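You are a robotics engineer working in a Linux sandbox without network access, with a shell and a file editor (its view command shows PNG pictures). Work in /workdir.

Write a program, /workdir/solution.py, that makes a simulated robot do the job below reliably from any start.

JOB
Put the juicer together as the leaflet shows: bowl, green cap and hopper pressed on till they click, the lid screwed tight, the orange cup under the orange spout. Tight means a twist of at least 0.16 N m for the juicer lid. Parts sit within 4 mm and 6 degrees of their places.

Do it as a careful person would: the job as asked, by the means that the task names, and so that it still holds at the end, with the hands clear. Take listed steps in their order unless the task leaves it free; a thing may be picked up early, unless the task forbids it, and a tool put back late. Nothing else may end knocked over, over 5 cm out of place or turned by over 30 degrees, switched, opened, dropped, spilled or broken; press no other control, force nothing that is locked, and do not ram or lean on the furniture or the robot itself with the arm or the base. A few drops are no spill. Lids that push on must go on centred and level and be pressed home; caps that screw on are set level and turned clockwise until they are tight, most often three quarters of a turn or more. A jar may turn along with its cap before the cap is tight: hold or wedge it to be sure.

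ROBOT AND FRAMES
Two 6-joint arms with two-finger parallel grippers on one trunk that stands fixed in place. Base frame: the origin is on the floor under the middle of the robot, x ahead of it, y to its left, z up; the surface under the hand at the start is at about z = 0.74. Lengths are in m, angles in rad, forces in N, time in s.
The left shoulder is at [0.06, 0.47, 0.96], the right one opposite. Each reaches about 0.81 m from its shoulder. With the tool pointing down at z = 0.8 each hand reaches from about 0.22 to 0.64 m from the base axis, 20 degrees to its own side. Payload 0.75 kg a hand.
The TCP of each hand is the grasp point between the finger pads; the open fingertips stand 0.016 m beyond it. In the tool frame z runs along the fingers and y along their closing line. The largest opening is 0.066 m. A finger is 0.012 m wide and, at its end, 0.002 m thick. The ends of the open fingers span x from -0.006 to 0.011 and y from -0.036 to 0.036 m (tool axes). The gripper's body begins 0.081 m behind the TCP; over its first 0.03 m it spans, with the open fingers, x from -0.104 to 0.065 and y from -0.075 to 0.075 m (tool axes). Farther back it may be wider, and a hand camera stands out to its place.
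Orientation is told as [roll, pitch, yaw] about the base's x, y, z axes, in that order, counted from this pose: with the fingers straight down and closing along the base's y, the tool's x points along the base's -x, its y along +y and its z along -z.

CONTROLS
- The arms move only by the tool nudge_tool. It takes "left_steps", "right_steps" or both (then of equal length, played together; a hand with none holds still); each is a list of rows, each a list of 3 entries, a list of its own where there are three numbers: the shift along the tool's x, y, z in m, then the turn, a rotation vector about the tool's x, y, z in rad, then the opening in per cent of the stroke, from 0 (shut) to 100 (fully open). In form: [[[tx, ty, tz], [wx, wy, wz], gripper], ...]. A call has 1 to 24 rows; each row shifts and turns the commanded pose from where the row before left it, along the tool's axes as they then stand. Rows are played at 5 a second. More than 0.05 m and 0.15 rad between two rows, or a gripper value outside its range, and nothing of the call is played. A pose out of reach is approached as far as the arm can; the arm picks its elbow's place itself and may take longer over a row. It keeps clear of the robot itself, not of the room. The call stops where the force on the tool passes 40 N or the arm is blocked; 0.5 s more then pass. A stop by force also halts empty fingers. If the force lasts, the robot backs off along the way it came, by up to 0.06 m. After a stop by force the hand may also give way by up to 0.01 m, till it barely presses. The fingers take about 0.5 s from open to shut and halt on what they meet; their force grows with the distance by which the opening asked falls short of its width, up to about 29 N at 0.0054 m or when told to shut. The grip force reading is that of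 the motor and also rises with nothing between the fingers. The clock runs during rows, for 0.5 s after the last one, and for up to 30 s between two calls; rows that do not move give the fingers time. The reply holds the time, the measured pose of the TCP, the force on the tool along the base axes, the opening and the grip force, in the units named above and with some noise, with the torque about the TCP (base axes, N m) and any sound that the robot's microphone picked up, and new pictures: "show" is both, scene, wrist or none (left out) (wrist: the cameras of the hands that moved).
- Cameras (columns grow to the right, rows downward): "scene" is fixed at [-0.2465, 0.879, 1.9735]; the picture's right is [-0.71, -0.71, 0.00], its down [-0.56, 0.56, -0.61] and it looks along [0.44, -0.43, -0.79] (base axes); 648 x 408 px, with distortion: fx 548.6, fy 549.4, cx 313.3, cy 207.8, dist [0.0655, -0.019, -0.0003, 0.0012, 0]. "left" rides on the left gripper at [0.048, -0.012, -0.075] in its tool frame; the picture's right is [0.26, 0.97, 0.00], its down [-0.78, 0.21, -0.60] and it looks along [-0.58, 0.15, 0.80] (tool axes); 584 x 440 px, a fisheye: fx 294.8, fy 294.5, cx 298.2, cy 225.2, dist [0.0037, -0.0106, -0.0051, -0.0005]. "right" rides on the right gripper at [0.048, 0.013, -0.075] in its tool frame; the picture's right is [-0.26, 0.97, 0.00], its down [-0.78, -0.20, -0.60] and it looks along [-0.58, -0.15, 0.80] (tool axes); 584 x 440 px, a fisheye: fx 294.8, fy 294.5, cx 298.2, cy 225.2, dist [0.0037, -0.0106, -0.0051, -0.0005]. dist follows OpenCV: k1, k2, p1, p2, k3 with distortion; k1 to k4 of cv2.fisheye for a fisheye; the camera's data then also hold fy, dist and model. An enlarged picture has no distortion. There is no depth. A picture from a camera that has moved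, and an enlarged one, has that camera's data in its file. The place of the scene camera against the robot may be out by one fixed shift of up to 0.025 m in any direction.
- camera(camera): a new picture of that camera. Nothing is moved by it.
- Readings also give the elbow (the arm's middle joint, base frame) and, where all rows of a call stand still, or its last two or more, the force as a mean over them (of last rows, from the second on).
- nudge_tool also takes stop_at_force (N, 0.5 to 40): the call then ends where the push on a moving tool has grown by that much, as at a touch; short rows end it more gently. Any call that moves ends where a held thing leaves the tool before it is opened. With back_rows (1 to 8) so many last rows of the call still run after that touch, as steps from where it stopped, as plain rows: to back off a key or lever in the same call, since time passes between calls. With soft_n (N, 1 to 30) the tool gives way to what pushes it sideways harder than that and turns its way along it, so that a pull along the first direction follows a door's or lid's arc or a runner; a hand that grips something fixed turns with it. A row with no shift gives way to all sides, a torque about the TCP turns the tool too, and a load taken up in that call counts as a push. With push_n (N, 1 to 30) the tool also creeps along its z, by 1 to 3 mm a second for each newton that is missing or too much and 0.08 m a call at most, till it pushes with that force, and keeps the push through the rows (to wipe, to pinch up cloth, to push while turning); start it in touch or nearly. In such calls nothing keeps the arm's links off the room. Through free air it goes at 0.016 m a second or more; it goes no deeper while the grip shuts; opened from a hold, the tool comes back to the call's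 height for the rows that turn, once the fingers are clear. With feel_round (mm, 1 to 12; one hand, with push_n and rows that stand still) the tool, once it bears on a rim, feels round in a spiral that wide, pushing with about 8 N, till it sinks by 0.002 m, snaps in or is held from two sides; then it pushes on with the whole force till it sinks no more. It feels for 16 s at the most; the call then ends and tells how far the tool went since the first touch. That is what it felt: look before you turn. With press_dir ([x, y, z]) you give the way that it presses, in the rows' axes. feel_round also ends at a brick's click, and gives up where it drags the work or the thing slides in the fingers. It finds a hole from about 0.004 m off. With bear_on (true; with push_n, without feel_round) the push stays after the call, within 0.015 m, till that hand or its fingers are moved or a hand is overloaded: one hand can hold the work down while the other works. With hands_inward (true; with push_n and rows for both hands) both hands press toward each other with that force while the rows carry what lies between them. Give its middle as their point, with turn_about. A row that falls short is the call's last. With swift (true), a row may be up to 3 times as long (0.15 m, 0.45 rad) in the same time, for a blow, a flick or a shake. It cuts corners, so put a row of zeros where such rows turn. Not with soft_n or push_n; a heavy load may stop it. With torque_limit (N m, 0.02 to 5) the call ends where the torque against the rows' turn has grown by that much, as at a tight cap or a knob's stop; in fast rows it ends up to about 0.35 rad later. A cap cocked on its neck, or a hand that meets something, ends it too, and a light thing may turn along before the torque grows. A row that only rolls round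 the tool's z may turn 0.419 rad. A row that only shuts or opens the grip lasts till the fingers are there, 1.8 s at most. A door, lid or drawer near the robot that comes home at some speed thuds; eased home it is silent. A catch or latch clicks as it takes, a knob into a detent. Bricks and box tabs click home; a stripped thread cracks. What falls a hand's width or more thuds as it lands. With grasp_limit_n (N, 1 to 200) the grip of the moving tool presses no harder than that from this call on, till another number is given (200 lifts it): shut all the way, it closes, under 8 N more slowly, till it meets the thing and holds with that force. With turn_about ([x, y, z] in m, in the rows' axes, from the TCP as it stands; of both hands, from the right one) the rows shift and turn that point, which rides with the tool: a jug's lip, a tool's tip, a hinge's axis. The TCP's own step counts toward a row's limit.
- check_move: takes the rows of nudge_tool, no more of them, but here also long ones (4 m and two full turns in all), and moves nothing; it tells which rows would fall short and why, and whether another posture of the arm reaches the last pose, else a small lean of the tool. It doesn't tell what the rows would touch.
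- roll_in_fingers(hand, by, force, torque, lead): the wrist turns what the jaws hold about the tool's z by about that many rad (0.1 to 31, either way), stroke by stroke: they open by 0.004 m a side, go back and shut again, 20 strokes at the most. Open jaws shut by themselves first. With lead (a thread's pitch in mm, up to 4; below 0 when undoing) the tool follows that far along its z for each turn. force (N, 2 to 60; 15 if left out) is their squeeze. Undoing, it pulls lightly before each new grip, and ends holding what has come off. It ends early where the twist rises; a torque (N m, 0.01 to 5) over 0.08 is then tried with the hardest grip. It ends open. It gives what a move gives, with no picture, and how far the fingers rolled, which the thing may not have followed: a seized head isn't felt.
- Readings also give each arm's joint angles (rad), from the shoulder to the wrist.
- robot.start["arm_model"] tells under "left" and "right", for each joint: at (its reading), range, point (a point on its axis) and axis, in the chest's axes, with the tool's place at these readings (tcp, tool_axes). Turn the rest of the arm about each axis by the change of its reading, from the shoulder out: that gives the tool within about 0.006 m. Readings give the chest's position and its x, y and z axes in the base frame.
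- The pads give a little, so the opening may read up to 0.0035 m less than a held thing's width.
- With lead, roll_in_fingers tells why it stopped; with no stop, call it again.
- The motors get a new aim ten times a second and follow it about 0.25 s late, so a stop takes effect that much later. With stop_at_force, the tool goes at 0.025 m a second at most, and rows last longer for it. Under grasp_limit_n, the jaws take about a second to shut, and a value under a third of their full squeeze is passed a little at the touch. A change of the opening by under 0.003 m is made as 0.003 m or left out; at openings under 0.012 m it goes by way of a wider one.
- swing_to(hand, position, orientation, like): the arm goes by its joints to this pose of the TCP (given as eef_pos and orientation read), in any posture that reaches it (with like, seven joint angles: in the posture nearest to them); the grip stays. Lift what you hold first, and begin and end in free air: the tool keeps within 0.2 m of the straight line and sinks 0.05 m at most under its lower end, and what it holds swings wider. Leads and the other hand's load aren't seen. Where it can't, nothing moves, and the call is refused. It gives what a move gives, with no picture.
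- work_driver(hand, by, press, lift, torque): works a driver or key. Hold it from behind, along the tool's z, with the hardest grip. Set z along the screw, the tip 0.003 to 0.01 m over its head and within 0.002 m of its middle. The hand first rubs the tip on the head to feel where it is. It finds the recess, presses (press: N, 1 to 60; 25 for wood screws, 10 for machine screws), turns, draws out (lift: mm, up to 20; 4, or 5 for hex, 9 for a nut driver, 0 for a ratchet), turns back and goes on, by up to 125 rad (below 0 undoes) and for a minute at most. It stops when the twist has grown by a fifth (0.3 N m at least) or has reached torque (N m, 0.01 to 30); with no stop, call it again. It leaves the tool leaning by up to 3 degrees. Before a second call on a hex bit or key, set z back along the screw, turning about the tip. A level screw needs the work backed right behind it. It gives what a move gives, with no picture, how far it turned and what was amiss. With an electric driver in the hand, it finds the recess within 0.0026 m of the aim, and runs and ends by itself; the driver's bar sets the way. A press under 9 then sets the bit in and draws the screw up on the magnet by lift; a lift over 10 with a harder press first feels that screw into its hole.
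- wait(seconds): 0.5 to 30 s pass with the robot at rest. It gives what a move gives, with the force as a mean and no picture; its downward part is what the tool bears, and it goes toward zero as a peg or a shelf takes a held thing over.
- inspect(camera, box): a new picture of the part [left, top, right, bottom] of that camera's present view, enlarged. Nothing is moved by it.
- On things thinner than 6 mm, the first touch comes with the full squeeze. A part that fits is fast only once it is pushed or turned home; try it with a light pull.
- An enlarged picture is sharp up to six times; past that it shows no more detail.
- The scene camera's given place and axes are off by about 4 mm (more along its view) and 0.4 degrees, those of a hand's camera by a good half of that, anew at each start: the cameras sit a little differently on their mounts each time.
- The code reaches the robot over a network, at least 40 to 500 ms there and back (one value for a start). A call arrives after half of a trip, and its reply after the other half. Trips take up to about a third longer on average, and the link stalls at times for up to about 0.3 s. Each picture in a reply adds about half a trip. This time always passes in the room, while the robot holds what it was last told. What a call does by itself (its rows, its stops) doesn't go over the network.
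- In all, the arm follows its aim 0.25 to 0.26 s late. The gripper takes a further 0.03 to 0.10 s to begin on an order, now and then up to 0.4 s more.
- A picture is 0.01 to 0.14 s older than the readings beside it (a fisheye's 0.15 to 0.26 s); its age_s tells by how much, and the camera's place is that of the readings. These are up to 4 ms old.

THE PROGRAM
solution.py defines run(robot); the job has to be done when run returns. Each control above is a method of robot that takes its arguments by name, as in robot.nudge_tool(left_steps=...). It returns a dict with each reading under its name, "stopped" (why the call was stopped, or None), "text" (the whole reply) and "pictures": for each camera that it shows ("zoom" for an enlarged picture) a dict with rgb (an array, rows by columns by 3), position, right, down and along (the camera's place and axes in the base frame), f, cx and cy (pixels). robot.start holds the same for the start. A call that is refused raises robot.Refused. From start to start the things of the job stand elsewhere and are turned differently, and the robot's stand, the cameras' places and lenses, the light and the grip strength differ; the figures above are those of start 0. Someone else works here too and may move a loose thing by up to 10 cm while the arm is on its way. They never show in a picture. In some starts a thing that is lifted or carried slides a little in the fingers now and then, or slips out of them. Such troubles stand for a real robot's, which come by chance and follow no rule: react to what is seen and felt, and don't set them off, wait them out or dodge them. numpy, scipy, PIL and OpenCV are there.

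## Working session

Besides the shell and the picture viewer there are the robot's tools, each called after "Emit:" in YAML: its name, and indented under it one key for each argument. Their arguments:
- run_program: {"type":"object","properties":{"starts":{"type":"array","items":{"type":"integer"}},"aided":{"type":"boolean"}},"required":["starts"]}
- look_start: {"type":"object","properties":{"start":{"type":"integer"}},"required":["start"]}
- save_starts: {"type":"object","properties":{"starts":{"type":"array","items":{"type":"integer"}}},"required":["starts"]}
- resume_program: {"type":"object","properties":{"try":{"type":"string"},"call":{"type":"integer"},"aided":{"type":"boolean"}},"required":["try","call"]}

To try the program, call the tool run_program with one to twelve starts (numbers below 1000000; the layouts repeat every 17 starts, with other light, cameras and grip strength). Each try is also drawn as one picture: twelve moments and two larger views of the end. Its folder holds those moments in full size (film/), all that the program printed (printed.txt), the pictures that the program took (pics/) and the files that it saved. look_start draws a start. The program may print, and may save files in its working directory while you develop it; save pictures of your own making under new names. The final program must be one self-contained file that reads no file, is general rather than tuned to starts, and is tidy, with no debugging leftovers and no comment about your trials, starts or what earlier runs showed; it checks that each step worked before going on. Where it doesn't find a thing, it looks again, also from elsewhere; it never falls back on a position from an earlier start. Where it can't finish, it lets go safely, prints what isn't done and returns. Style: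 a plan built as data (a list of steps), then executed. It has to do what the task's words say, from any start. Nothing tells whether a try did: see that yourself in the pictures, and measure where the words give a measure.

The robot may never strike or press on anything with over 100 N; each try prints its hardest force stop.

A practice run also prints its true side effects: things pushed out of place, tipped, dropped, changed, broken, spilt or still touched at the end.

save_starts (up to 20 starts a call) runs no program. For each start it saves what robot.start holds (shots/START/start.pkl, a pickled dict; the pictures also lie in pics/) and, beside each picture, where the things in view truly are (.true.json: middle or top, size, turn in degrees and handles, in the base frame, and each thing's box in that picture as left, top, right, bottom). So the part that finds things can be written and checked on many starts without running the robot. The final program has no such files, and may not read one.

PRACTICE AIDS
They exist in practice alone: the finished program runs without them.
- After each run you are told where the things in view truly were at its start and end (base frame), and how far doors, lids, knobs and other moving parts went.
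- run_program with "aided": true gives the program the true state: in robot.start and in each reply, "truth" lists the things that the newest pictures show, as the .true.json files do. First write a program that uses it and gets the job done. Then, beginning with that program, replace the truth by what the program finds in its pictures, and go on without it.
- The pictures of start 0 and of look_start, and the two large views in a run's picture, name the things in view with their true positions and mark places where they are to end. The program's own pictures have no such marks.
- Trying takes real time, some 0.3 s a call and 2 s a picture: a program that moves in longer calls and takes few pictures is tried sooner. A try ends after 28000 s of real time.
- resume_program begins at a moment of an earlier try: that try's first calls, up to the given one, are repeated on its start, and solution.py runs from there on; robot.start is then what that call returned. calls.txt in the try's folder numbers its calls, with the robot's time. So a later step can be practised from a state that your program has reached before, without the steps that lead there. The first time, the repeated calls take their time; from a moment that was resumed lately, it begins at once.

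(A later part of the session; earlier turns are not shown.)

```bash
cd /workdir/dev; cat job.py; cat dbg.py
```

```text
from plan import *


# -------------------------------------------------------------------- the job

Step = namedtuple("Step", "part seat entry fastening")


def step_of(part, x, z, entry, fastening=None):
    return Step(part, frame((x * MM, 0, z * MM)), entry * MM, fastening)


# The leaflet's steps: each part's seat on the base, and how far over the seat it is free of the rest (mm).
PLAN = [
    step_of("juice cup", 118.1, 12, 7),
    step_of("pulp cup", -118.1, 12, 7),
    step_of("bowl", 0, 95.2, 30, "click"),
    step_of("cap", 92, 123, 9, "click"),
    step_of("wiper", 0, 100.3, 55),
    step_of("strainer", 0, 100.3, 25),
    step_of("auger", 0, 104, 22),
    step_of("lid", 0, 145.2, 10, "screw"),
    step_of("hopper", 0, 238.2, 12, "click"),
    step_of("pusher", 0, 208.2, 45),
]

# How far over its seat a part may rest before it is fastened (m).
RESTS = {None: 0.004, "click": 0.005, "screw": 0.007}
TWIST = 0.3
WRIST_END = 2.8


# Taking up and setting down.

def holds(arm):
    """Finds how the load lies in the fingers, and tells whether it is still there; a thin wall can only be seen."""
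    width = GRIPS[arm.load].width * MM
    if abs(arm.width - width) > 0.0045:
        return False
    return arm.check_hold() or arm.check_hold(0.006, 0.2) or width > 0.005


def need_hold(arm):
    if not holds(arm):
        raise Trouble("the %s is not in the fingers" % arm.load)


def approach(arm, tool):
    """Goes the last stretch slowly, and backs off if something is in the way."""
    start = arm.pose
    for force in (12, 16, 20, 24):
        try:
            return arm.line(tool, stop_at_force=force)
        except Trouble:
            if arm.reply[arm.hand + "_wrist_force"][2] > 9:
                break
    arm.line(start)
    raise Trouble("something is in the way of the fingers")


def pick(bench, move, name):
    """Takes up a part, unless it turns out to stand so far off that the move has to be planned anew."""
    arm, grip, planned = move.arm, GRIPS[name], bench.poses[name]

    def poses():
        return pick_poses(name, bench.poses[name], move.grasp)
    bench.park(bench.other(arm))
    arm.opening = grip.opening * MM
    bench.travel(arm, arm.solve(poses()[2]))
    if not arm.calibrated:
        arm.calibrate()
    bench.sight(arm, name, 0.011, 0.06)
    bench.review(planned[:3, 3], name)
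    if np.abs(bench.poses[name] - planned)[:3, 3].max() > 0.02:
        return
    arm.settle(poses()[1], 0.002)
    bench.sight(arm, name)
    arm.settle(poses()[1], 0.001)
    approach(arm, poses()[0])
    arm.grip(0, grasp_limit_n=grip.force)
    arm.load, arm.hold = name, inv(arm.pose) @ bench.poses.pop(name)
    arm.line(raised(arm.pose, 0.04), 0.01)
    need_hold(arm)


def lower(arm, tool, **options):
    """Lets the load down as far as it goes, toward the hand's pose tool."""
    height = arm.pose[2, 3] - tool[2, 3]
    while True:
        stopped = arm.push(6, int(np.clip(5 + height / 0.0025, 5, 24)), **options)
        before, height = height, arm.pose[2, 3] - tool[2, 3]
        if stopped or height < 0.003 or before - height < 0.03:
            return


def let_go(arm):
    """Opens the fingers and draws them back."""
    arm.grip(GRIPS[arm.load].opening * MM)
    arm.load = None
    arm.line(place_poses(arm.pose, 0)[2], 0.012)


def set_down(bench, arm, target):
    name = arm.load
    bench.travel(arm, arm.solve(raised(target @ inv(arm.hold), 0.04)))
    need_hold(arm)
    bench.review(target[:3, 3])
    arm.settle(raised(target @ inv(arm.hold), 0.018), 0.003)
    lower(arm, raised(target @ inv(arm.hold), -0.01))
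    pose = arm.pose @ arm.hold
    bench.poses[name] = frame((*pose[:2, 3], TABLE_Z), (0, 0, yaw_of(pose)))
    let_go(arm)


# Putting on.

def over(bench, seat, height):
    """The left hand's pose that has its load so high over a seat."""
    return raised(bench.poses["base"] @ seat @ inv(bench.left.hold), height)


def misfit(bench, seat, pose):
    """How far a pose is from a seat: sideways and upward (m), and by its tilt (rad)."""
    error = inv(bench.poses["base"] @ seat) @ pose
    return np.linalg.norm(error[:2, 3]), error[2, 3], np.arccos(min(error[2, 2], 1))


def rests_in(bench, step, seat, pose):
    return np.less(misfit(bench, seat, pose), (0.005, RESTS[step.fastening], 0.09)).all()


def offer(bench, step, seat):
    """Brings the load to just over its seat."""
    arm, clear = bench.left, max(bench.top() + 0.025 - seat[2, 3], step.entry + 0.04)
    bench.travel(arm, bench.vantage(arm, over(bench, seat, clear)))
    need_hold(arm)
    bench.sight(arm, "base", 0.006, 0.04)
    arm.settle(over(bench, seat, clear), 0.003)
    arm.line(over(bench, seat, step.entry + 0.028))
    need_hold(arm)
    if bench.sees_juicer(arm, arm.pose):
        bench.sight(arm, "base")
    arm.descend(over(bench, seat, step.entry + 0.003))


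def insert(bench, step, seat):
    """Lets the load into its seat; if it catches, aims anew where it is seen to be off, or else feels for the way in."""
    arm, options = bench.left, {}
    for _ in range(5):
        lower(arm, over(bench, seat, 0), **options)
        need_hold(arm)
        if rests_in(bench, step, seat, arm.pose @ arm.hold):
            return
        aside, height, _ = misfit(bench, seat, arm.pose @ arm.hold)
        options = dict(feel_round=4) if aside < 0.002 and not options else {}
        if not options:
            arm.line(over(bench, seat, height + 0.02), 0.01)
            need_hold(arm)
            arm.descend(over(bench, seat, height + 0.003))
    raise Trouble("the %s doesn't go into its seat" % step.part)


def regrip(arm):
    """Turns the open hand back and takes the lid again, centred and gently so as not to pry the bowl loose."""
    held = arm.hold
    arm.grip(STROKE)
    lid = arm.pose @ held
    arm.play(arm.straight(arm.pose, lid @ turn(2.75) @ inv(held), 0.02)
             + arm.straight(lid @ turn(2.75) @ inv(held), lid @ turn(5.5) @ inv(held), 0.02), 0.03)
    arm.hold = inv(arm.pose) @ lid
    arm.check_hold()
    arm.settle(frame((arm.pose @ arm.hold)[:3, 3] - (arm.pose @ held)[:3, 3]) @ arm.pose)
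    arm.grip(0, grasp_limit_n=5)
    arm.grip(0, grasp_limit_n=200)
    arm.hold = held


def screw(arm):
    """Turns the lid clockwise, pressing lightly, until the twist stops it twice running; backs out if it is cocked."""
    axis = apply(arm.hold, (0, 0, GRIPS[arm.load].height * MM - PAD[2])).tolist()
    turned, stops = 0, 0
    while stops < 2 and turned < 16:
        before, angle = arm.angles[5], 0.04 if stops else 0.1
        rows = min(int((WRIST_END + 0.1 - before) / angle), 8 if stops else 16)
        if rows < 3:
            regrip(arm)
            continue
        stopped = arm.nudge([arm.row(turn(angle))] * rows, push_n=6, torque_limit=TWIST, turn_about=axis)
        arm.take_up_strain()
        turned += arm.angles[5] - before
        stops = stops + 1 if stopped and "torque" in stopped else 0
    if turned < 1.5:
        arm.nudge([arm.row(turn(-0.1))] * (int(turned / 0.1) + 2), push_n=2, turn_about=axis)
    if not 1.5 <= turned < 16:
        raise Trouble("the lid's thread did not take")


def bear_down(arm, forces, travel):
    """Presses harder and harder until there is a click or the hand has gone down by more than travel."""
    snaps, height = arm.link.snaps, arm.pose[2, 3]
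    for force in forces:
        if arm.link.snaps == snaps and height - arm.pose[2, 3] < travel:
            arm.push(force, 7 if force == forces[0] else 4)


def install(bench, step, target):
    """Puts the load in its seat, screws it on or presses it home as far as the grip allows, and lets go."""
    arm = bench.left
    if step.fastening == "screw":
        target = target @ turn(arm.solve(target @ inv(arm.hold))[5] + WRIST_END - 0.1)
    seat = inv(bench.poses["base"]) @ target
    offer(bench, step, seat)
    insert(bench, step, seat)
    if step.fastening == "screw":
        screw(arm)
    elif step.fastening == "click" and not GRIPS[step.part].offset:
        arm.grip(0, grasp_limit_n=200)
        bear_down(arm, (8, 12, 16, 20, 24), 0.005)
    bench.fitted[step.part] = seat
    let_go(arm)
    if step.fastening is None or (step.fastening == "click" and unlatched(bench) > 0):
        examine(bench, step)


def look_in_seat(bench, step, seat):
    """Where a part is seen, in its seat or caught over it; None if it isn't."""
    arm = bench.left
    view, eye = bench.sight(arm, "base", 0.002, 0.02), inv(arm.camera)
    others = placed([thing for thing in bench.things() if thing[0] is not SHAPES[step.part]], eye)
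    best = None
    for height, tilt in [(0, 0.02)] + [(height, 0.06) for height in np.arange(0, step.entry + 0.005, 0.012)]:
        prior = eye @ raised(bench.poses["base"] @ seat, height)
        found = fit(view, [(SHAPES[step.part], np.eye(4))], prior, doubt(prior, tilt / 15, tilt), arm.blockers() + others)
        if best is None or found.score > best.score + 0.05:
            best = found
        if best.score > 0.6:
            break
    return arm.camera @ best.pose if best.score >= GOOD else None


def examine(bench, step):
    """Looks whether a part that has been let go sits in its place; if not, it counts as loose again."""
    pose = look_in_seat(bench, step, bench.fitted[step.part])
    if pose is None or not rests_in(bench, step, bench.fitted[step.part], pose):
        del bench.fitted[step.part]
        if pose is None:
            raise bench.lose(step.part)
        bench.poses[step.part] = pose
        raise Trouble("the %s sits badly" % step.part)


# Pressing home.

def unlatched(bench):
    """How many of the parts that have been put on still have to click, or have to click again."""
    return len(set(bench.fitted) & set(PRESSES)) - bench.link.snaps + bench.link.pops


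def press(bench, name):
    """Presses a part home with the fingertips."""
    arm = bench.left
    arm.opening, relative = plan_press(bench, name)

    def poses():
        base = bench.poses["base"]
        return press_poses(base @ relative, apply(base @ bench.fitted[name], SKINS[name])[:, 2].max())
    bench.travel(arm, arm.solve(poses()[2]))
    bench.sight(arm, "base", 0.002, 0.02)
    arm.settle(poses()[1], 0.001)
    arm.line(poses()[0])
    bear_down(arm, (8, 15, 21, 26, 30, 30), 0.016)
    arm.line(poses()[0])
    arm.line(poses()[2])


def latch(bench, step):
    """Presses the step's part home, and the earlier ones if one was heard to come loose."""
    for name in dict.fromkeys([step.part, *(PRESSES if bench.link.pops else [])]):
        if unlatched(bench) > 0 and name in PRESSES and name in bench.fitted:
            press(bench, name)
            if unlatched(bench) > 0 and name == step.part:
                examine(bench, step)
    if unlatched(bench) > 0:
        raise Trouble("a part did not click")


# Working through the plan.

def recover(bench, step):
    """Sorts out what the hands still hold after a trouble."""
    for arm in bench.arms:
        if arm.load:
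            arm.grip(0)
        if arm.load and (step.part in bench.fitted or not holds(arm)):
            aside = misfit(bench, step.seat, arm.pose @ arm.hold)[0]
            let_go(arm)
            if step.part not in bench.fitted:
                bench.lose(step.part)
                pose = look_in_seat(bench, step, step.seat) if aside < 0.03 else None
                if pose is not None:
                    bench.poses[step.part] = pose
                    bench.missing.remove(step.part)


def advance(bench, step):
    """Takes the next action that a step needs; tells whether the step is done."""
    holder = next((arm for arm in bench.arms if arm.load), None)
    if bench.missing:
        bench.survey()
    elif bench.area is None:
        bench.anchor()
    elif step.part not in bench.fitted:
        move, direct = plan_route(bench, step, holder)
        if not holder:
            pick(bench, move, step.part)
        elif direct:
            install(bench, step, move.target)
        else:
            set_down(bench, holder, move.target)
    elif unlatched(bench) > 0:
        latch(bench, step)
    else:
        return True
    return False


def carry_out(bench, step):
    """Works at a step until it is done, through a few troubles."""
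    troubles, sorted_out = 0, 0
    for _ in range(30):
        try:
            if sorted_out < troubles:
                recover(bench, step)
                sorted_out = troubles
            if advance(bench, step):
                return
        except Trouble as trouble:
            print("%s: %s" % (step.part, trouble))
            troubles += 1
            if troubles == 7:
                break
    raise Trouble("too many troubles")


def withdraw(bench, arm):
    """Puts down what the hand still holds, and takes it out of the way."""
    if arm.load:
        moves = [plan_move(bench, arm, arm.load, None, spot, 0.02) for spot in free_spots(bench, arm.load, arm)]
        move = min(moves, key=lambda move: move.cost, default=None)
        try:
            if move and move.cost < np.inf:
                set_down(bench, arm, move.target)
        finally:
            if arm.load:
                lower(arm, raised(arm.pose, TABLE_Z - (arm.pose @ arm.hold)[2, 3]))
                let_go(arm)
    bench.park(arm)


def run(robot):
    bench, todo = Bench(robot), list(PLAN)
    try:
        while todo:
            carry_out(bench, todo[0])
            todo.pop(0)
        print("The juicer is put together.")
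    except Trouble as trouble:
        print("Not done (%s): %s" % (trouble, ", ".join(step.part for step in todo)))
    for arm in bench.arms:
        try:
            withdraw(bench, arm)
        except Trouble as trouble:
            print("The %s hand stays where it is: %s" % (arm.hand, trouble))
import pickle, os, time, sys, numpy as np, cv2
import vis, arm as A, bench as B, plan as PL, job as J
from job import *
np.set_printoptions(linewidth=200,suppress=True,precision=1)
NAMES={'juicer base':'base','juice cup':'juice cup','pulp cup':'pulp cup','wiper frame':'wiper','juicer strainer':'strainer','juicer auger':'auger','food pusher':'pusher','juicer bowl':'bowl','drip stop cap':'cap','juicer lid':'lid','juicer hopper':'hopper','juicer leaflet':'leaflet'}
def true_poses(things):
    out={}
    for t in things:
        n=NAMES.get(t['name'])
        if n:
            T=frame([*t['centre'][:2],t['foot_top_z'][0]],[0,0,np.radians(t['yaw'])])
            if n=='bowl': T=T@frame((-0.003,-0.0125,0))
            out[n]=T
    return out
def layout(k):
    import dl
    return true_poses(dl.truth(k).values())
def overlay(view,things,T,blockers=(),im=None,col=(0,255,255)):
    im=view.rgb[...,::-1].copy() if im is None else im
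    px,_,_,_=outline(view,things,T,blockers)
    for u in np.round(px).astype(int): im[u[1],u[0]:u[0]+2]=col
    return im
def nameof(solids):
    return next((n for n,s in SHAPES.items() if s is solids),'tips')
LOG=[None]
def log(*a):
    if LOG[0]: print(*a,file=LOG[0],flush=True)
class Spy:
    def __init__(s,robot,n=0): s._r=robot; s.start=robot.start; s.Refused=robot.Refused; s.n=n; s.t=0; s.truth={}
    def __getattr__(s,k):
        def call(**kw):
            r=getattr(s._r,k)(**kw); s.n+=1; s.t=r.get('t',s.t)
            if 'truth' in r:
                for t in r['truth']:
                    n=NAMES.get(t['name']); old=s.truth.get(n); s.truth[n]=t
                    if old and n and np.linalg.norm(np.subtract(old['centre'],t['centre']))>0.008 and not any(a.load==n for a in (BENCH[0].left,BENCH[0].right)) and n not in BENCH[0].fitted or (old and n=='base' and np.linalg.norm(np.subtract(old['centre'],t['centre']))>0.004):
                        log(f'   TRUTH {n} {old["centre"]} -> {t["centre"]} yaw {old["yaw"]}->{t["yaw"]} tilt {t["tilt"]}')
            std=('t:','left_','right_','chest ')
            extra=[l for l in r['text'].split('\n') if l and not l.startswith(std) and 'joints allow' not in l and 'stops so far' not in l] if k not in('inspect','camera') else []
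            if extra or r['stopped']: log(f'   [{s.n} t={s.t}]',{a:b for a,b in kw.items() if 'steps' not in a and a not in('press_dir','turn_about')},' | '.join(extra)[:300],*([r.get(h+'_wrist_force') for h in('left','right') if h+'_steps' in kw] if r['stopped'] else []))
            return r
        return call
SPY=[None]; BENCH=[None]; FITS=[]
_fit=vis.fit
def fit(view,things,prior,cov,blockers=()):
    f=_fit(view,things,prior,cov,blockers); n=SPY[0].n; name=nameof(things[0][0]); os.makedirs('o',exist_ok=True)
    d=inv(prior)@f.pose; who=sys._getframe(1).f_code.co_name; who=sys._getframe(2).f_code.co_name if who=='match' else who
    log(f'   [{n}] {who} {name} {f.score:.2f} n={f.count} d={d[:3,3]*1000} {np.degrees(rotvec(d))}')
    who='anchor' if who=='<dictcomp>' else who; FITS.append(n)
    tag=f'o/{n:03d}_{who}_{name.replace(" ","")}{FITS.count(n) if FITS.count(n)>1 else ""}'
    im=overlay(view,things,f.pose,blockers); cv2.imwrite(tag+'.jpg',im,[1,85])
    p=dict(view.picture); p['rgb']=cv2.imencode('.png',p['rgb'])[1]
    if f.score<0.45 or os.path.exists('/workdir/dev/DUMP'):
        pickle.dump(dict(pic=p,things=things,prior=prior,cov=cov,blockers=blockers,fit=tuple(f)),open(tag+'.pkl','wb'))
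    return f
_init=View.__init__
def init(s,p): _init(s,p); s.picture=p
View.__init__=init
def snapshot(bench,tag,**more):
    spy=SPY[0]
    st=dict(n=spy.n,start=spy.start,more=more,bench={k:v for k,v in bench.__dict__.items() if k not in('link','left','right','scene','arms')},snaps=bench.link.snaps,pops=bench.link.pops,eyes={n:{k:v for k,v in getattr(bench,n).__dict__.items() if k not in('link','arms')} for n in('left','right','scene')})
    st['start']={k:v for k,v in spy.start.items()}; st['start']['pictures']={c:dict(p,rgb=np.zeros(p['rgb'].shape[:2]+(0,),np.uint8)) for c,p in spy.start['pictures'].items()}
    for n in('left','right'): st['eyes'][n]['reply']={k:v for k,v in st['eyes'][n]['reply'].items() if k!='pictures'}
    os.makedirs('s',exist_ok=True); pickle.dump(st,open(f's/{spy.n:03d}.pkl','wb'))
def restore(robot,path):
    st=pickle.load(open(path,'rb')); spy=Spy(robot,st['n']); spy.start=st['start']; SPY[0]=spy
    b=Bench(spy); b.__dict__.update(st['bench']); b.link.snaps=st.get('snaps',st.get('clicks',0)); b.link.pops=st.get('pops',0)
    for n,d in st['eyes'].items(): getattr(b,n).__dict__.update(d)
    BENCH[0]=b
    return b,st['more']
def wrap(mod,name,after=None):
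    f=getattr(mod,name)
    def g(*a,**k):
        t=time.process_time()
        r=f(*a,**k)
        log(f'  {name} [{SPY[0].n} t={SPY[0].t}] cpu {time.process_time()-t:.1f}', after(r,*a,**k) if after else '')
        return r
    setattr(mod,name,g)
def F(arm): return np.array(arm.reply[arm.hand+'_wrist_force'])
def errs(b):
    T=true_poses(SPY[0].truth.values()); return ' '.join(f"{n[:4]} {np.round((P-T[n])[:2,3]*1000).astype(int).tolist()}"+(f" {np.degrees(yaw_of(inv(T[n])@P)):.0f}d" if n not in ROUND else '') for n,P in b.poses.items() if n in T)
def rel(b,name,seat,pose):
    """estimated and true offset of the load from its seat"""
    t=SPY[0].truth; est=pose[:3,3]-(b.poses['base']@seat)[:3,3]
    if name not in t or 'base' not in t: return f'est {est*1000}'
    T=true_poses([t[name],t['base']]); B=T['base'].copy(); B[:3,:3]=(B@turn(np.clip(yaw_of(inv(B)@b.poses['base']),-0.009,0.009)))[:3,:3]
    tr=T[name][:3,3]-(B@seat)[:3,3]
    return f'REL {name} est {est*1000} true {tr*1000} tilt {t[name]["tilt"]}'
def instrument():
    LOG[0]=open('log.txt','w'); A.fit=B.fit=J.fit=fit
    wrap(J,'plan_route',lambda r,*a: f'{r[0].arm.hand} cost {r[0].cost:.2f} direct {r[1]} tilt {np.degrees(np.arccos(np.clip(-r[0].grasp[2,2],-1,1))):.0f} target {r[0].target[:3,3]*1000}')
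    wrap(J,'lower',lambda r,arm,*a,**k: f'{k} F {F(arm)} w {arm.width}')
    wrap(J,'rests_in',lambda r,b,step,seat,pose: f'{r} {np.degrees(misfit(b,seat,pose)[2]):.1f} '+rel(b,step.part,seat,pose)); wrap(J,'offer',lambda r,b,step,seat: rel(b,step.part,seat,b.left.pose@b.left.hold))
    wrap(J,'press',lambda r,b,n: f'{n} snaps {b.link.snaps}')
    wrap(J,'screw',lambda r,arm: arm.angles[5]); wrap(J,'regrip'); wrap(J,'recover')
    wrap(B.Bench,'vantage',lambda r,b,arm,tool: f"{arm.share_seen(tool,b.points('base',b.poses['base'])[::7]):.2f} shift {(arm.true(arm.linkage.pose(r))-tool)[:2,3]*1000}")
    wrap(J,'pick',lambda r,b,m,n: f'w {m.arm.width} f {m.arm.reply[m.arm.hand+"_finger_force"]}')
    wrap(B.Bench,'scan',lambda r,b,e: f'missing {b.missing} '+errs(b)); wrap(B.Bench,'anchor',lambda r,b: errs(b))
    n=A.Arm.nudge
    def nudge(s,rows,**o):
        r=n(s,rows,**o)
        if 'torque_limit' in o or o.get('push_n',0)>7: log(f"    push {o['push_n']} z {s.pose[2,3]*1000:.1f} F {F(s)} q5 {s.angles[5]:.2f} Tz {s.reply[s.hand+'_wrist_torque'][2]}")
        return r
    A.Arm.nudge=nudge
    adv=J.advance
    def advance(b,step):
        BENCH[0]=b; snapshot(b,'',part=step.part); log(f'== {step.part} call {SPY[0].n} t={SPY[0].t}')
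        try: return adv(b,step)
        except Trouble as e: log('!! TROUBLE',step.part,e); raise
    J.advance=advance
def run(robot,path=None):
    instrument()
    if path:
        b,more=restore(robot,path); k=[s.part for s in PLAN].index(more['part'])
        J.PLAN=PLAN[k:]; J.Bench=lambda r: b; J.run(SPY[0])
    else:
        SPY[0]=Spy(robot); J.run(SPY[0])
    verdict()
def verdict():
    spy=SPY[0]; r=spy.camera(camera='scene')
    if 'truth' not in r: return
    T=true_poses(spy.truth.values()); bad=[]
    for st in PLAN:
        e=(T[st.part][:3,3]-(T['base']@st.seat)[:3,3])*1000 if st.part in T else np.full(3,999.)
        if np.linalg.norm(e[:2])>3.2 or abs(e[2])>1.4 or spy.truth[st.part]['tilt']>3: bad.append(f"{st.part} {e} tilt {spy.truth.get(st.part,{}).get('tilt')}")
    log('VERDICT','OK' if not bad and BENCH[0].link.snaps-BENCH[0].link.pops==3 else 'FAIL',bad,'snaps',BENCH[0].link.snaps,'t',spy.t,errs(BENCH[0]))
```

```bash
cd /workdir/runs; cat ../sum.sh; cat ../dev/stub.txt; grep -n -E "TROUBLE|left the tool|thud|pick \[|plan_route|TRUTH|==" 035_start10/log.txt | cut -c1-220 | sed -n 20,90p
```

```text
#!/bin/bash
# summary of runs: troubles, odd sounds, truth moves, verdicts
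for d in "$@"; do echo "### $d"; grep -E "TROUBLE|TRUTH|VERDICT|heard: [^s]|heard: snap.|feel_round|stopped in row.*(limit|blocked)|rests_in.*False|regrip|vantage.*shift \[[^]]*[0-9][0-9]\.|review [a-z ]* 0\.[0-3]" $d/log.txt | sed -e 's/ cpu [0-9.]*//' -e "s/{'push_n': 6, 'feel_round': 4} the left tool went since the first touch/feel/" | cut -c1-${W:-190}; grep -A12 Traceback $d/printed.txt | tail -5; done
import sys; sys.path.insert(0,'/workdir/dev')
import dbg
def run(robot): dbg.run(robot)
71:  plan_route [92 t=141.3] cpu 0.1 left cost 0.05 direct True tilt 0 target [481.7 282.3 752. ]
76:  pick [105 t=161.8] cpu 0.9 w 0.056 f 30.8
77:== pulp cup call 105 t=161.8
78:  plan_route [105 t=161.8] cpu 0.1 left cost 0.04 direct True tilt 0 target [481.7 282.3 752. ]
91:== pulp cup call 123 t=182.4
92:== bowl call 123 t=182.4
93:  plan_route [123 t=182.4] cpu 0.3 left cost 0.04 direct True tilt 0 target [448.5 168.9 835.2]
98:  pick [135 t=198.8] cpu 1.0 w 0.0018 f 31.1
99:== bowl call 135 t=198.8
100:  plan_route [135 t=198.8] cpu 0.0 left cost 0.00 direct True tilt 1 target [448.5 168.9 835.2]
113:== bowl call 156 t=224.1
120:== bowl call 167 t=240.1
121:== cap call 167 t=240.1
122:  plan_route [167 t=240.1] cpu 8.4 right cost 1.94 direct False tilt 0 target [300.  -0. 740.]
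127:  pick [178 t=269.0] cpu 0.9 w 0.0208 f 7.8
128:== cap call 178 t=269.0
129:  plan_route [178 t=269.0] cpu 4.1 right cost 0.96 direct False tilt 2 target [300.  -0. 740.]
132:== cap call 185 t=286.2
133:  plan_route [185 t=286.2] cpu 1.0 left cost 1.44 direct True tilt 0 target [421.9  80.8 863. ]
138:  pick [199 t=311.2] cpu 0.9 w 0.021 f 5.4
139:== cap call 199 t=311.2
140:  plan_route [199 t=311.2] cpu 0.1 left cost 0.51 direct True tilt 2 target [421.9  80.8 863. ]
162:== cap call 225 t=348.2
168:== cap call 233 t=360.4
169:== wiper call 233 t=360.4
170:  plan_route [233 t=360.4] cpu 1.3 left cost 0.98 direct True tilt 0 target [448.6 168.9 840.3]
174:  pick [245 t=378.6] cpu 0.8 w 0.0035 f 31.7
175:== wiper call 245 t=378.6
176:  plan_route [245 t=378.6] cpu 5.2 left cost 0.00 direct False tilt 0 target [500. 680. 740.]
179:== wiper call 252 t=394.6
180:  plan_route [252 t=394.6] cpu 1.3 left cost 0.98 direct True tilt 0 target [448.6 168.9 840.3]
184:  pick [262 t=406.0] cpu 0.7 w 0.0035 f 32.2
185:== wiper call 262 t=406.0
186:  plan_route [262 t=406.0] cpu 0.1 left cost 0.92 direct True tilt 0 target [448.6 168.9 840.3]
188:   [263 t=408.7] {} stopped in row 5 (left hand): the held thing left the tool; the commanded pose is now the measured one [1.3, 1.1, 2.2]
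189:!! TROUBLE wiper the left arm was stopped in row 5 (left hand): the held thing left the tool
191:== wiper call 266 t=412.8
194:== wiper call 270 t=420.8
195:  plan_route [270 t=420.8] cpu 1.3 left cost 0.98 direct True tilt 0 target [448.6 168.9 840.3]
198:   [280 t=440.7] {} stopped in row 7 (left hand): the held thing left the tool; the commanded pose is now the measured one [-4.5, -3.2, -0.4]
199:!! TROUBLE wiper the left arm was stopped in row 7 (left hand): the held thing left the tool
201:== wiper call 283 t=444.9
204:== wiper call 287 t=453.7
205:  plan_route [287 t=453.7] cpu 1.3 left cost 0.98 direct True tilt 0 target [448.6 168.9 840.3]
209:  pick [298 t=473.6] cpu 0.8 w 0.0035 f 31.1
210:== wiper call 298 t=473.6
211:  plan_route [298 t=473.6] cpu 0.1 left cost 0.88 direct True tilt 0 target [448.6 168.9 840.3]
224:== wiper call 314 t=495.5
225:== strainer call 314 t=495.5
226:  plan_route [314 t=495.5] cpu 3.4 right cost 1.08 direct False tilt 24 target [300.  -0. 740.]
230:   [326 t=522.8] {} stopped in row 7 (right hand): the held thing left the tool; the commanded pose is now the measured one [-0.2, 0.0, 1.1]
231:!! TROUBLE strainer the right arm was stopped in row 7 (right hand): the held thing left the tool
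233:== strainer call 329 t=526.8
236:== strainer call 333 t=533.9
237:  plan_route [333 t=533.9] cpu 3.5 right cost 0.95 direct False tilt 24 target [300.  -0. 740.]
238:   TRUTH strainer [0.582, -0.107, 0.782] -> [0.534, -0.08, 0.782] yaw -170.0->-171.0 tilt 0
240:!! TROUBLE strainer the strainer is not where it was
242:== strainer call 336 t=545.0
245:== strainer call 340 t=552.7
246:  plan_route [340 t=552.7] cpu 3.5 right cost 0.32 direct False tilt 12 target [300.  -0. 740.]
251:  pick [351 t=572.1] cpu 0.9 w 0.0083 f 31.2
252:== strainer call 351 t=572.1
253:  plan_route [351 t=572.1] cpu 2.5 right cost 0.00 direct False tilt 13 target [300.  -0. 740.]
254:   [352 t=579.5] {} stopped in row 18 (right hand): the held thing left the tool; the commanded pose is now the measured one [0.4, 1.0, 2.4]
255:!! TROUBLE strainer the right arm was stopped in row 18 (right hand): the held thing left the tool
256:   TRUTH pusher [0.277, 0.142, 0.786] -> [0.265, 0.158, 0.786] yaw 173.0->166.0 tilt 0
258:== strainer call 355 t=583.5
308:!! TROUBLE strainer not found: strainer
310:== strainer call 418 t=653.5
359:!! TROUBLE strainer not found: strainer
361:== strainer call 480 t=727.0
```

```bash
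cd /workdir/runs; grep -h -B0 "left the tool" */log.txt | cut -c1-200 | head -30; grep -c "left the tool" */log.txt | grep -v ":0"
```

```text
   [235 t=432.0] {} stopped in row 7 (left hand): the held thing left the tool; the commanded pose is now the measured one
!! TROUBLE strainer the left arm was stopped: stopped in row 7 (left hand): the held thing left the tool; the commanded pose is now the measured one
--
   [263 t=408.7] {} stopped in row 5 (left hand): the held thing left the tool; the commanded pose is now the measured one [1.3, 1.1, 2.2]
!! TROUBLE wiper the left arm was stopped in row 5 (left hand): the held thing left the tool
--
   [280 t=440.7] {} stopped in row 7 (left hand): the held thing left the tool; the commanded pose is now the measured one [-4.5, -3.2, -0.4]
!! TROUBLE wiper the left arm was stopped in row 7 (left hand): the held thing left the tool
--
   [326 t=522.8] {} stopped in row 7 (right hand): the held thing left the tool; the commanded pose is now the measured one [-0.2, 0.0, 1.1]
!! TROUBLE strainer the right arm was stopped in row 7 (right hand): the held thing left the tool
--
   [352 t=579.5] {} stopped in row 18 (right hand): the held thing left the tool; the commanded pose is now the measured one [0.4, 1.0, 2.4]
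!! TROUBLE strainer the right arm was stopped in row 18 (right hand): the held thing left the tool
--
   [306 t=506.7] {} stopped in row 5 (right hand): the held thing left the tool; the commanded pose is now the measured one [-8.3, -6.6, -2.0]
!! TROUBLE auger the right arm was stopped in row 5 (right hand): the held thing left the tool
031_start6/log.txt:2
035_start10/log.txt:8
035_start12/log.txt:2
```

```bash
cd /workdir/runs; sed -n 169,260p 035_start10/log.txt | cut -c1-200; ls 035_start10/o | grep -E "^(24|25|26|27|28|29|32|35).*jpg"
```

```text
== wiper call 233 t=360.4
  plan_route [233 t=360.4] cpu 1.3 left cost 0.98 direct True tilt 0 target [448.6 168.9 840.3]
   [235] sight wiper 0.86 n=615 d=[-2.5 -5.8  0.5] [ 0.4 -0.1 -0.1]
   [238] sight wiper 0.85 n=718 d=[ 0.1 -0.1 -0.1] [-0.   0.1  0. ]
   [245] check_hold wiper 0.78 n=710 d=[-0.4  0.5  0.3] [-0.1 -0.1 -0.1]
  pick [245 t=378.6] cpu 0.8 w 0.0035 f 31.7
== wiper call 245 t=378.6
  plan_route [245 t=378.6] cpu 5.2 left cost 0.00 direct False tilt 0 target [500. 680. 740.]
   [247] check_hold wiper 0.78 n=708 d=[-0.2  0.  -0.1] [ 0.1  0.1 -0.1]
  lower [250 t=391.4] cpu 0.0 {} F [-3.1 -2.3  5.9] w 0.0035
== wiper call 252 t=394.6
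  plan_route [252 t=394.6] cpu 1.3 left cost 0.98 direct True tilt 0 target [448.6 168.9 840.3]
   [254] sight wiper 0.86 n=640 d=[-1.5 -0.6 -0. ] [ 0.1  0.1 -0. ]
   [257] sight wiper 0.86 n=759 d=[ 0.1  0.  -0.1] [ 0. -0.  0.]
   [262] check_hold wiper 0.78 n=747 d=[ 0.5 -0.4  0.1] [-0.2 -0.2  0.1]
  pick [262 t=406.0] cpu 0.7 w 0.0035 f 32.2
== wiper call 262 t=406.0
  plan_route [262 t=406.0] cpu 0.1 left cost 0.92 direct True tilt 0 target [448.6 168.9 840.3]
  vantage [262 t=406.0] cpu 0.0 0.77 shift [ 0. -0.]
   [263 t=408.7] {} stopped in row 5 (left hand): the held thing left the tool; the commanded pose is now the measured one [1.3, 1.1, 2.2]
!! TROUBLE wiper the left arm was stopped in row 5 (left hand): the held thing left the tool
  recover [266 t=412.8] cpu 0.0 
== wiper call 266 t=412.8
   [270] seek wiper 0.75 n=696 d=[ 2.9 -2.5  1.1] [ 0.  0. -0.]
  scan [270 t=420.8] cpu 0.4 missing [] base [0, 2] -1d lid [-1, 2] stra [1, 3] hopp [1, 0] auge [0, 4] push [-1, 2] leaf [-2, -4] 0d wipe [-2, 2]
== wiper call 270 t=420.8
  plan_route [270 t=420.8] cpu 1.3 left cost 0.98 direct True tilt 0 target [448.6 168.9 840.3]
   [273] sight wiper 0.86 n=555 d=[ 1.9 -0.2  0.9] [-0.1 -0.2  0. ]
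   [276] sight wiper 0.84 n=735 d=[-0.2  0.2 -0.5] [ 0.1  0.1 -0. ]
   [280 t=440.7] {} stopped in row 7 (left hand): the held thing left the tool; the commanded pose is now the measured one [-4.5, -3.2, -0.4]
!! TROUBLE wiper the left arm was stopped in row 7 (left hand): the held thing left the tool
  recover [283 t=444.9] cpu 0.0 
== wiper call 283 t=444.9
   [287] seek wiper 0.75 n=699 d=[-1.4 -1.   1. ] [0. 0. 0.]
  scan [287 t=453.7] cpu 0.4 missing [] base [0, 2] -1d lid [-1, 2] stra [1, 3] hopp [1, 0] auge [0, 4] push [-1, 2] leaf [-2, -4] 0d wipe [-2, 2]
== wiper call 287 t=453.7
  plan_route [287 t=453.7] cpu 1.3 left cost 0.98 direct True tilt 0 target [448.6 168.9 840.3]
   [290] sight wiper 0.86 n=561 d=[-0.9 -0.3  0.4] [-0.2  0.  -0. ]
   [293] sight wiper 0.82 n=717 d=[ 0.1  0.4 -0.2] [ 0.1 -0.1  0. ]
   [298] check_hold wiper 0.76 n=767 d=[ 0.6  0.4 -0. ] [ 0.1 -0.1  0.4]
  pick [298 t=473.6] cpu 0.8 w 0.0035 f 31.1
== wiper call 298 t=473.6
  plan_route [298 t=473.6] cpu 0.1 left cost 0.88 direct True tilt 0 target [448.6 168.9 840.3]
  vantage [298 t=473.6] cpu 0.0 0.77 shift [ 0. -0.]
   [300] check_hold wiper 0.78 n=768 d=[-0.1  0.2 -0.1] [0.1 0.1 0. ]
   [301] sight base 0.64 n=1234 d=[-2.   3.7 -1.3] [-0.   0.1 -0. ]
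   [304] check_hold wiper 0.79 n=769 d=[ 0.  0. -0.] [ 0. -0. -0.]
   [305] sight base 0.61 n=1437 d=[-0.   0.3 -0.1] [ 0.1 -0.  -0. ]
  offer [309 t=486.6] cpu 1.1 REL wiper est [-0.3 -0.  58.2] true [-1.  -0.  57.7] tilt 0
  lower [310 t=492.1] cpu 0.0 {} F [ 0.5 -0.6  4.1] w 0.0035
   [311] check_hold wiper 0.85 n=773 d=[-0.2 -0.8  0.3] [-0.5 -0.1 -0.2]
  rests_in [311 t=492.1] cpu 0.0 True 1.9 REL wiper est [ 1.6 -1.7  1.6] true [-0.  -0.  -0.3] tilt 2
   [314] sight base 0.60 n=1745 d=[ 0.2 -0.2 -0.1] [-0.6  0.1 -0.8]
   [314] look_in_seat wiper 0.85 n=514 d=[ 0.4  0.3 -0. ] [ 0.3 -0.3 -0. ]
  rests_in [314 t=495.5] cpu 0.0 True 0.4 REL wiper est [ 0.4 -0.3 -0. ] true [ 1.  -1.  -0.3] tilt 0
== wiper call 314 t=495.5
== strainer call 314 t=495.5
  plan_route [314 t=495.5] cpu 3.4 right cost 1.08 direct False tilt 24 target [300.  -0. 740.]
   [318] sight strainer 0.81 n=403 d=[-2.4  2.  -4.2] [-1.  -0.5  0.1]
   [319] review hopper 0.75 n=143 d=[-0.4  1.4 -0.2] [0. 0. 0.]
   [321] sight strainer 0.81 n=499 d=[ 0.6 -0.   0.3] [ 0.  -0.1 -0. ]
   [326 t=522.8] {} stopped in row 7 (right hand): the held thing left the tool; the commanded pose is now the measured one [-0.2, 0.0, 1.1]
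!! TROUBLE strainer the right arm was stopped in row 7 (right hand): the held thing left the tool
  recover [329 t=526.8] cpu 0.0 
== strainer call 329 t=526.8
   [333] seek strainer 0.82 n=611 d=[ 2.2 -5.7 -1.8] [-0.  0. -0.]
  scan [333 t=533.9] cpu 0.4 missing [] base [0, 2] -1d lid [-1, 2] hopp [1, 0] auge [0, 4] push [-1, 2] leaf [-2, -4] 0d stra [1, 3]
== strainer call 333 t=533.9
  plan_route [333 t=533.9] cpu 3.5 right cost 0.95 direct False tilt 24 target [300.  -0. 740.]
   TRUTH strainer [0.582, -0.107, 0.782] -> [0.534, -0.08, 0.782] yaw -170.0->-171.0 tilt 0
   [336] sight strainer 0.26 n=549 d=[-31.1  23.7  -3.9] [1.  2.5 0.4]
!! TROUBLE strainer the strainer is not where it was
  recover [336 t=545.0] cpu 0.0 
== strainer call 336 t=545.0
   [340] seek strainer 0.81 n=608 d=[ 3.4 -2.8 -1.6] [-0.  0. -0.]
  scan [340 t=552.7] cpu 0.4 missing [] base [0, 2] -1d lid [-1, 2] hopp [1, 0] auge [0, 4] push [-1, 2] leaf [-2, -4] 0d stra [1, 3]
== strainer call 340 t=552.7
  plan_route [340 t=552.7] cpu 3.5 right cost 0.32 direct False tilt 12 target [300.  -0. 740.]
   [343] sight strainer 0.86 n=341 d=[ 2.6 -1.8  0.6] [ 0.4 -0.1 -0. ]
   [344] review base 0.73 n=1085 d=[ 0.4 -0.1  0.5] [-0.   0.   0.8]
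   [346] sight strainer 0.84 n=486 d=[-0.7 -0.1  0.3] [-0.1  0.2  0. ]
   [351] check_hold strainer 0.80 n=501 d=[-3.5  1.5 -2.3] [0.5 3.3 0.8]
  pick [351 t=572.1] cpu 0.9 w 0.0083 f 31.2
== strainer call 351 t=572.1
  plan_route [351 t=572.1] cpu 2.5 right cost 0.00 direct False tilt 13 target [300.  -0. 740.]
   [352 t=579.5] {} stopped in row 18 (right hand): the held thing left the tool; the commanded pose is now the measured one [0.4, 1.0, 2.4]
!! TROUBLE strainer the right arm was stopped in row 18 (right hand): the held thing left the tool
   TRUTH pusher [0.277, 0.142, 0.786] -> [0.265, 0.158, 0.786] yaw 173.0->166.0 tilt 0
  recover [355 t=583.5] cpu 0.0 
== strainer call 355 t=583.5
   [358] seek strainer 0.09 n=544 d=[ -3.6 -15.8  -3. ] [-0.1  0.1 -0. ]
   [359] seek strainer 0.06 n=288 d=[-3.8 10.8  1. ] [0.1 0.  0. ]
245_check_hold_wiper.jpg
247_check_hold_wiper.jpg
254_sight_wiper.jpg
257_sight_wiper.jpg
262_check_hold_wiper.jpg
270_seek_wiper.jpg
273_sight_wiper.jpg
276_sight_wiper.jpg
287_seek_wiper.jpg
290_sight_wiper.jpg
293_sight_wiper.jpg
298_check_hold_wiper.jpg
321_sight_strainer.jpg
351_check_hold_strainer.jpg
358_seek_strainer.jpg
359_seek_strainer.jpg
```

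```bash
cd /workdir/runs; grep -n -B22 -A6 "left the tool; the" 035_start12/log.txt | cut -c1-200; grep -n -B12 -A3 "left the tool; the" 031_start6/log.txt | cut -c1-200 | head -30
```

```text
222-   [287] check_hold strainer 0.73 n=596 d=[-7.  -1.5 -1.4] [-1.3  3.7 -1. ]
223-  rests_in [287 t=471.6] cpu 0.0 True 3.3 REL strainer est [-3.  -1.6  2.2] true [ 2.   3.  -2.3] tilt 3
224-   [290] sight base 0.52 n=2183 d=[-1.3  0.2 -0.7] [ 0.8 -0.4 -0.9]
225-   [290] look_in_seat strainer 0.81 n=474 d=[-1.4 -0.1  0.2] [-0.   0.6  0. ]
226-  rests_in [290 t=475.8] cpu 0.0 True 0.6 REL strainer est [-1.4  0.2  0.2] true [-1.   1.  -0.3] tilt 0
227-== strainer call 290 t=475.8
228-== auger call 290 t=475.8
229-!! TROUBLE auger no arm can bring the auger to its place
230-  recover [290 t=475.8] cpu 0.0 
231-== auger call 290 t=475.8
232-   [293] seek auger 0.52 n=215 d=[  2.1 -23.3  -0.8] [-0.1 -0.  -0. ]
233-   [294] seek auger 0.10 n=349 d=[ 6.5  6.5 -0.6] [ 0. -0.  0.]
234-  scan [294 t=482.2] cpu 0.6 missing [] base [-3, 3] -0d lid [-3, 2] hopp [-1, 0] push [-1, 1] leaf [-6, 10] 1d auge [-1, 4]
235-== auger call 294 t=482.2
236-  plan_route [294 t=482.2] cpu 0.8 right cost 0.33 direct False tilt 12 target [340.  60. 740.]
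237-   [297] sight auger 0.78 n=289 d=[ 0.1 -8.8  0.3] [-2.9  1.1 -0. ]
238-   [298] review hopper 0.69 n=157 d=[ 1.  -0.8 -2.2] [0.1 0.  0. ]
239-   [300] sight auger 0.74 n=433 d=[ 0.2 -0.2  0.6] [-0.2  0.1  0. ]
240-   [305] check_hold auger 0.69 n=377 d=[ 1.3 -0.1  1.1] [-0.6 -0.9 -0. ]
241-  pick [305 t=503.4] cpu 0.8 w 0.0191 f 32.9
242-== auger call 305 t=503.4
243-  plan_route [305 t=503.4] cpu 0.3 right cost 0.00 direct False tilt 12 target [340.  -0. 740.]
244:   [306 t=506.7] {} stopped in row 5 (right hand): the held thing left the tool; the commanded pose is now the measured one [-8.3, -6.6, -2.0]
245-!! TROUBLE auger the right arm was stopped in row 5 (right hand): the held thing left the tool
246-  recover [309 t=512.1] cpu 0.0 
247-== auger call 309 t=512.1
248-   [312] seek auger 0.12 n=363 d=[ 6.6 10.3 -0.3] [ 0. -0.  0.]
249-   [313] seek auger 0.11 n=149 d=[30.4 -1.1  0.7] [-0.  -0.1  0.1]
250-   [314] seek auger 0.10 n=182 d=[22.4 25.5 -9.3] [0.3 0.  0.2]
157-  lower [219 t=404.0] cpu 0.0 0.4 F [ 1.8 -0.2 14.2] w 0.0036
158-   [220] check_hold wiper 0.81 n=814 d=[ 0.4 -0.6  0.2] [-0.5 -0.3 -0. ]
159-  misfit [220 t=404.0] cpu 0.2 0.1 REL wiper est [-0.7  1.2  0.5] true [-1.   2.  -0.3] err [ 0.3 -0.8  0.8] tilt 0
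160-== wiper call 222 t=409.5
161-   [223] sight base 0.58 n=2053 d=[-0.1 -0.2  0.3] [0.4 0.4 0.1]
162-   [223] seated wiper 0.85 n=713 d=[-0.1 -0.5  0.3] [-0.5 -0.  -0. ]
163-  seated [223 t=409.5] cpu 0.5 True [0.84, 0.91]
164-== strainer call 223 t=409.5
165-  plan_route [223 t=409.5] cpu 2.2 left cost 1.54 direct True tilt 12 target [395.4 205.8 840.3]
166-   [225] sight strainer 0.80 n=298 d=[1.  4.9 0. ] [ 0.4 -0.8  0. ]
167-   [228] sight strainer 0.76 n=384 d=[-0.1 -0.6 -0.3] [-0.4  0.2  0. ]
168-   TRUTH strainer [0.514, 0.022, 0.782] -> [0.515, 0.012, 0.783] yaw -32.0->-45.0 tilt 0
169:   [235 t=432.0] {} stopped in row 7 (left hand): the held thing left the tool; the commanded pose is now the measured one
170:!! TROUBLE strainer the left arm was stopped: stopped in row 7 (left hand): the held thing left the tool; the commanded pose is now the measured one
171-== strainer call 238 t=437.1
172-   [240] seek strainer 0.78 n=434 d=[-1.9  3.5 -1.3] [0.4 0.4 0. ]
173-  scan [240 t=437.1] cpu 0.8 missing [] base [0, 2] 0d lid [2, 0] hopp [1, -2] auge [0, -4] push [-1, 5] leaf [1, 3] -0d stra [1, -2]
```

```bash
cd /workdir/dev; cat exp.py | head -40; cat off.py ed.py t_plan.py; sed -n 300,310p ../runs/035_start12/calls.txt | cut -c1-200; ls ../runs/035_start9/o | grep -E "cap.*jpg" | tail -30 | tr '\n' ' '; ls ../runs/035_start9
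```

```text
import sys; sys.path.insert(0,'/workdir/dev')
import dbg
from dbg import *
def start(robot,path):
    global b,arm,spy
    dbg.instrument(); b,_=dbg.restore(robot,path); arm=b.left; spy=dbg.SPY[0]
    return b,arm,spy
def show(tag,a=None):
    a=a or arm; r=a.reply; print(tag,r['t'],a.pose[:3,3]*1000,r[a.hand+'_wrist_force'],r[a.hand+'_wrist_torque'],r.get('heard') or '', r['stopped'] or '')
def truth(*names):
    r=spy.camera(camera='scene')
    print('   ',[(NAMES[t['name']],t['centre'],t['yaw'],t['tilt']) for t in r['truth'] if NAMES.get(t['name']) in names])
def go(d,a=None,**o):
    a=a or arm; return a.nudge([a.row(frame(a.pose[:3,:3].T@np.array(d)/1000))],**o)
def reset(a=None):
    a=a or arm; a.take_up_strain()
import dbg,pickle,time
from dbg import *
class R: 
    Refused=Exception
    def __init__(s,k=None): s.start=pickle.load(open(f'/workdir/shots/{k}/start.pkl','rb')) if k is not None else None
def load(run,n):
    return dbg.restore(R(),f'/workdir/runs/{run}/s/{n:03d}.pkl')[0]
def sub(f,a,b,n=1):
    s=open(f).read(); assert s.count(a)>=1,(f,a); open(f,'w').write(s.replace(a,b) if n==0 else s.replace(a,b,n))
def cut(f,a,b,new):
    """replace from marker a up to (not incl.) marker b; b None = end of file"""
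    s=open(f).read(); i=s.index(a); j=len(s) if b is None else s.index(b,i+len(a)); open(f,'w').write(s[:i]+new+s[j:])
from off import *
import plan,sys
def footprint(n,P): return apply(P,SKINS[n])[:,:2]
def make(k,v):
    rng=np.random.default_rng(k*100+v); L=layout(k)
    if 'leaflet' not in L:
        while True:
            P=frame((rng.uniform(.69,.78),L['base'][1,3]+rng.uniform(-.06,.12),.74),(0,0,np.radians(rng.uniform(-98,-84))))
            if all(cKDTree(footprint('leaflet',P)).query(footprint(n,Q))[0].min()>0.02 for n,Q in L.items()): break
        L['leaflet']=P
    what=''
    while v:
        n=rng.choice([m for m in L if m!='leaflet']+['base']*5); a=rng.uniform(0,7); d=rng.uniform(.03,.1)
        P=frame((d*np.cos(a),d*np.sin(a),0))@L[n]@turn(rng.uniform(-.15,.15))
        f=footprint(n,P)
        if f[:,0].min()>.205 and all(cKDTree(footprint(m,Q)).query(f)[0].min()>0.015 for m,Q in L.items() if m!=n):
            L[n]=P; what=f'{n}->{(P[:2,3]*1000).round()}'; break
    b=Bench(R(k)); b.poses=dict(L); b.missing=[]
    b.area=ConvexHull([p[:2,3] for n,p in L.items() if n!='leaflet']).equations
    return b,what
def sim(b):
    out=[]
    for st in PLAN:
        s=''
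        try:
            for _ in range(4):
                m,direct=plan_route(b,st,None); t=np.degrees(np.arctan2(-m.grasp[2,0],-m.grasp[2,2]))
                s+=m.arm.hand[0].upper()+(f'{t:.0f}' if abs(t)>1 else '')+(f'({m.cost:.1f})' if m.cost>2 else '')
                if direct: break
                b.poses[st.part]=m.target
            else: s+='LOOP'
            seat=inv(b.poses['base'])@m.target
        except Trouble: s+='FAIL'; seat=st.seat
        del b.poses[st.part]; b.fitted[st.part]=seat
        if st.part in PRESSES:
            try: plan_press(b,st.part)
            except Trouble: s+='NOPRESS'
        out.append(st.part[:2]+':'+s)
    return ' '.join(out)
if __name__=='__main__':
    for v in map(int,sys.argv[1].split(',')):
        for k in range(17):
            b,what=make(k,v); t=time.time(); print(k,v,what,sim(b),f'{time.time()-t:.0f}s',flush=True)
300 495.2 s inspect
301 496.8 s nudge_tool
302 499.8 s nudge_tool
303 501.2 s nudge_tool
304 503.4 s nudge_tool
305 503.9 s inspect
306 506.7 s nudge_tool
307 508.0 s nudge_tool
308 510.2 s nudge_tool
309 512.1 s nudge_tool
310 517.6 s nudge_tool
254_check_hold_cap.jpg 255_check_hold_cap.jpg 264_look_in_seat_cap2.jpg 264_look_in_seat_cap3.jpg 264_look_in_seat_cap4.jpg 267_sight_cap.jpg 270_sight_cap.jpg 273_seek_cap.jpg 276_seek_cap.jpg 279_seek_cap.jpg 283_seek_cap.jpg 292_seek_cap.jpg 298_seek_cap.jpg 301_seek_cap.jpg 304_seek_cap.jpg 308_seek_cap.jpg 309_seek_cap.jpg 323_seek_cap.jpg 326_seek_cap.jpg 332_seek_cap.jpg 333_seek_cap.jpg 334_seek_cap.jpg 343_seek_cap.jpg 347_seek_cap.jpg 350_seek_cap.jpg 353_seek_cap.jpg 356_seek_cap.jpg 360_seek_cap.jpg 361_seek_cap.jpg 370_seek_cap.jpg calls.txt
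film
film.png
log.txt
o
pics
printed.txt
s
solution.py
```

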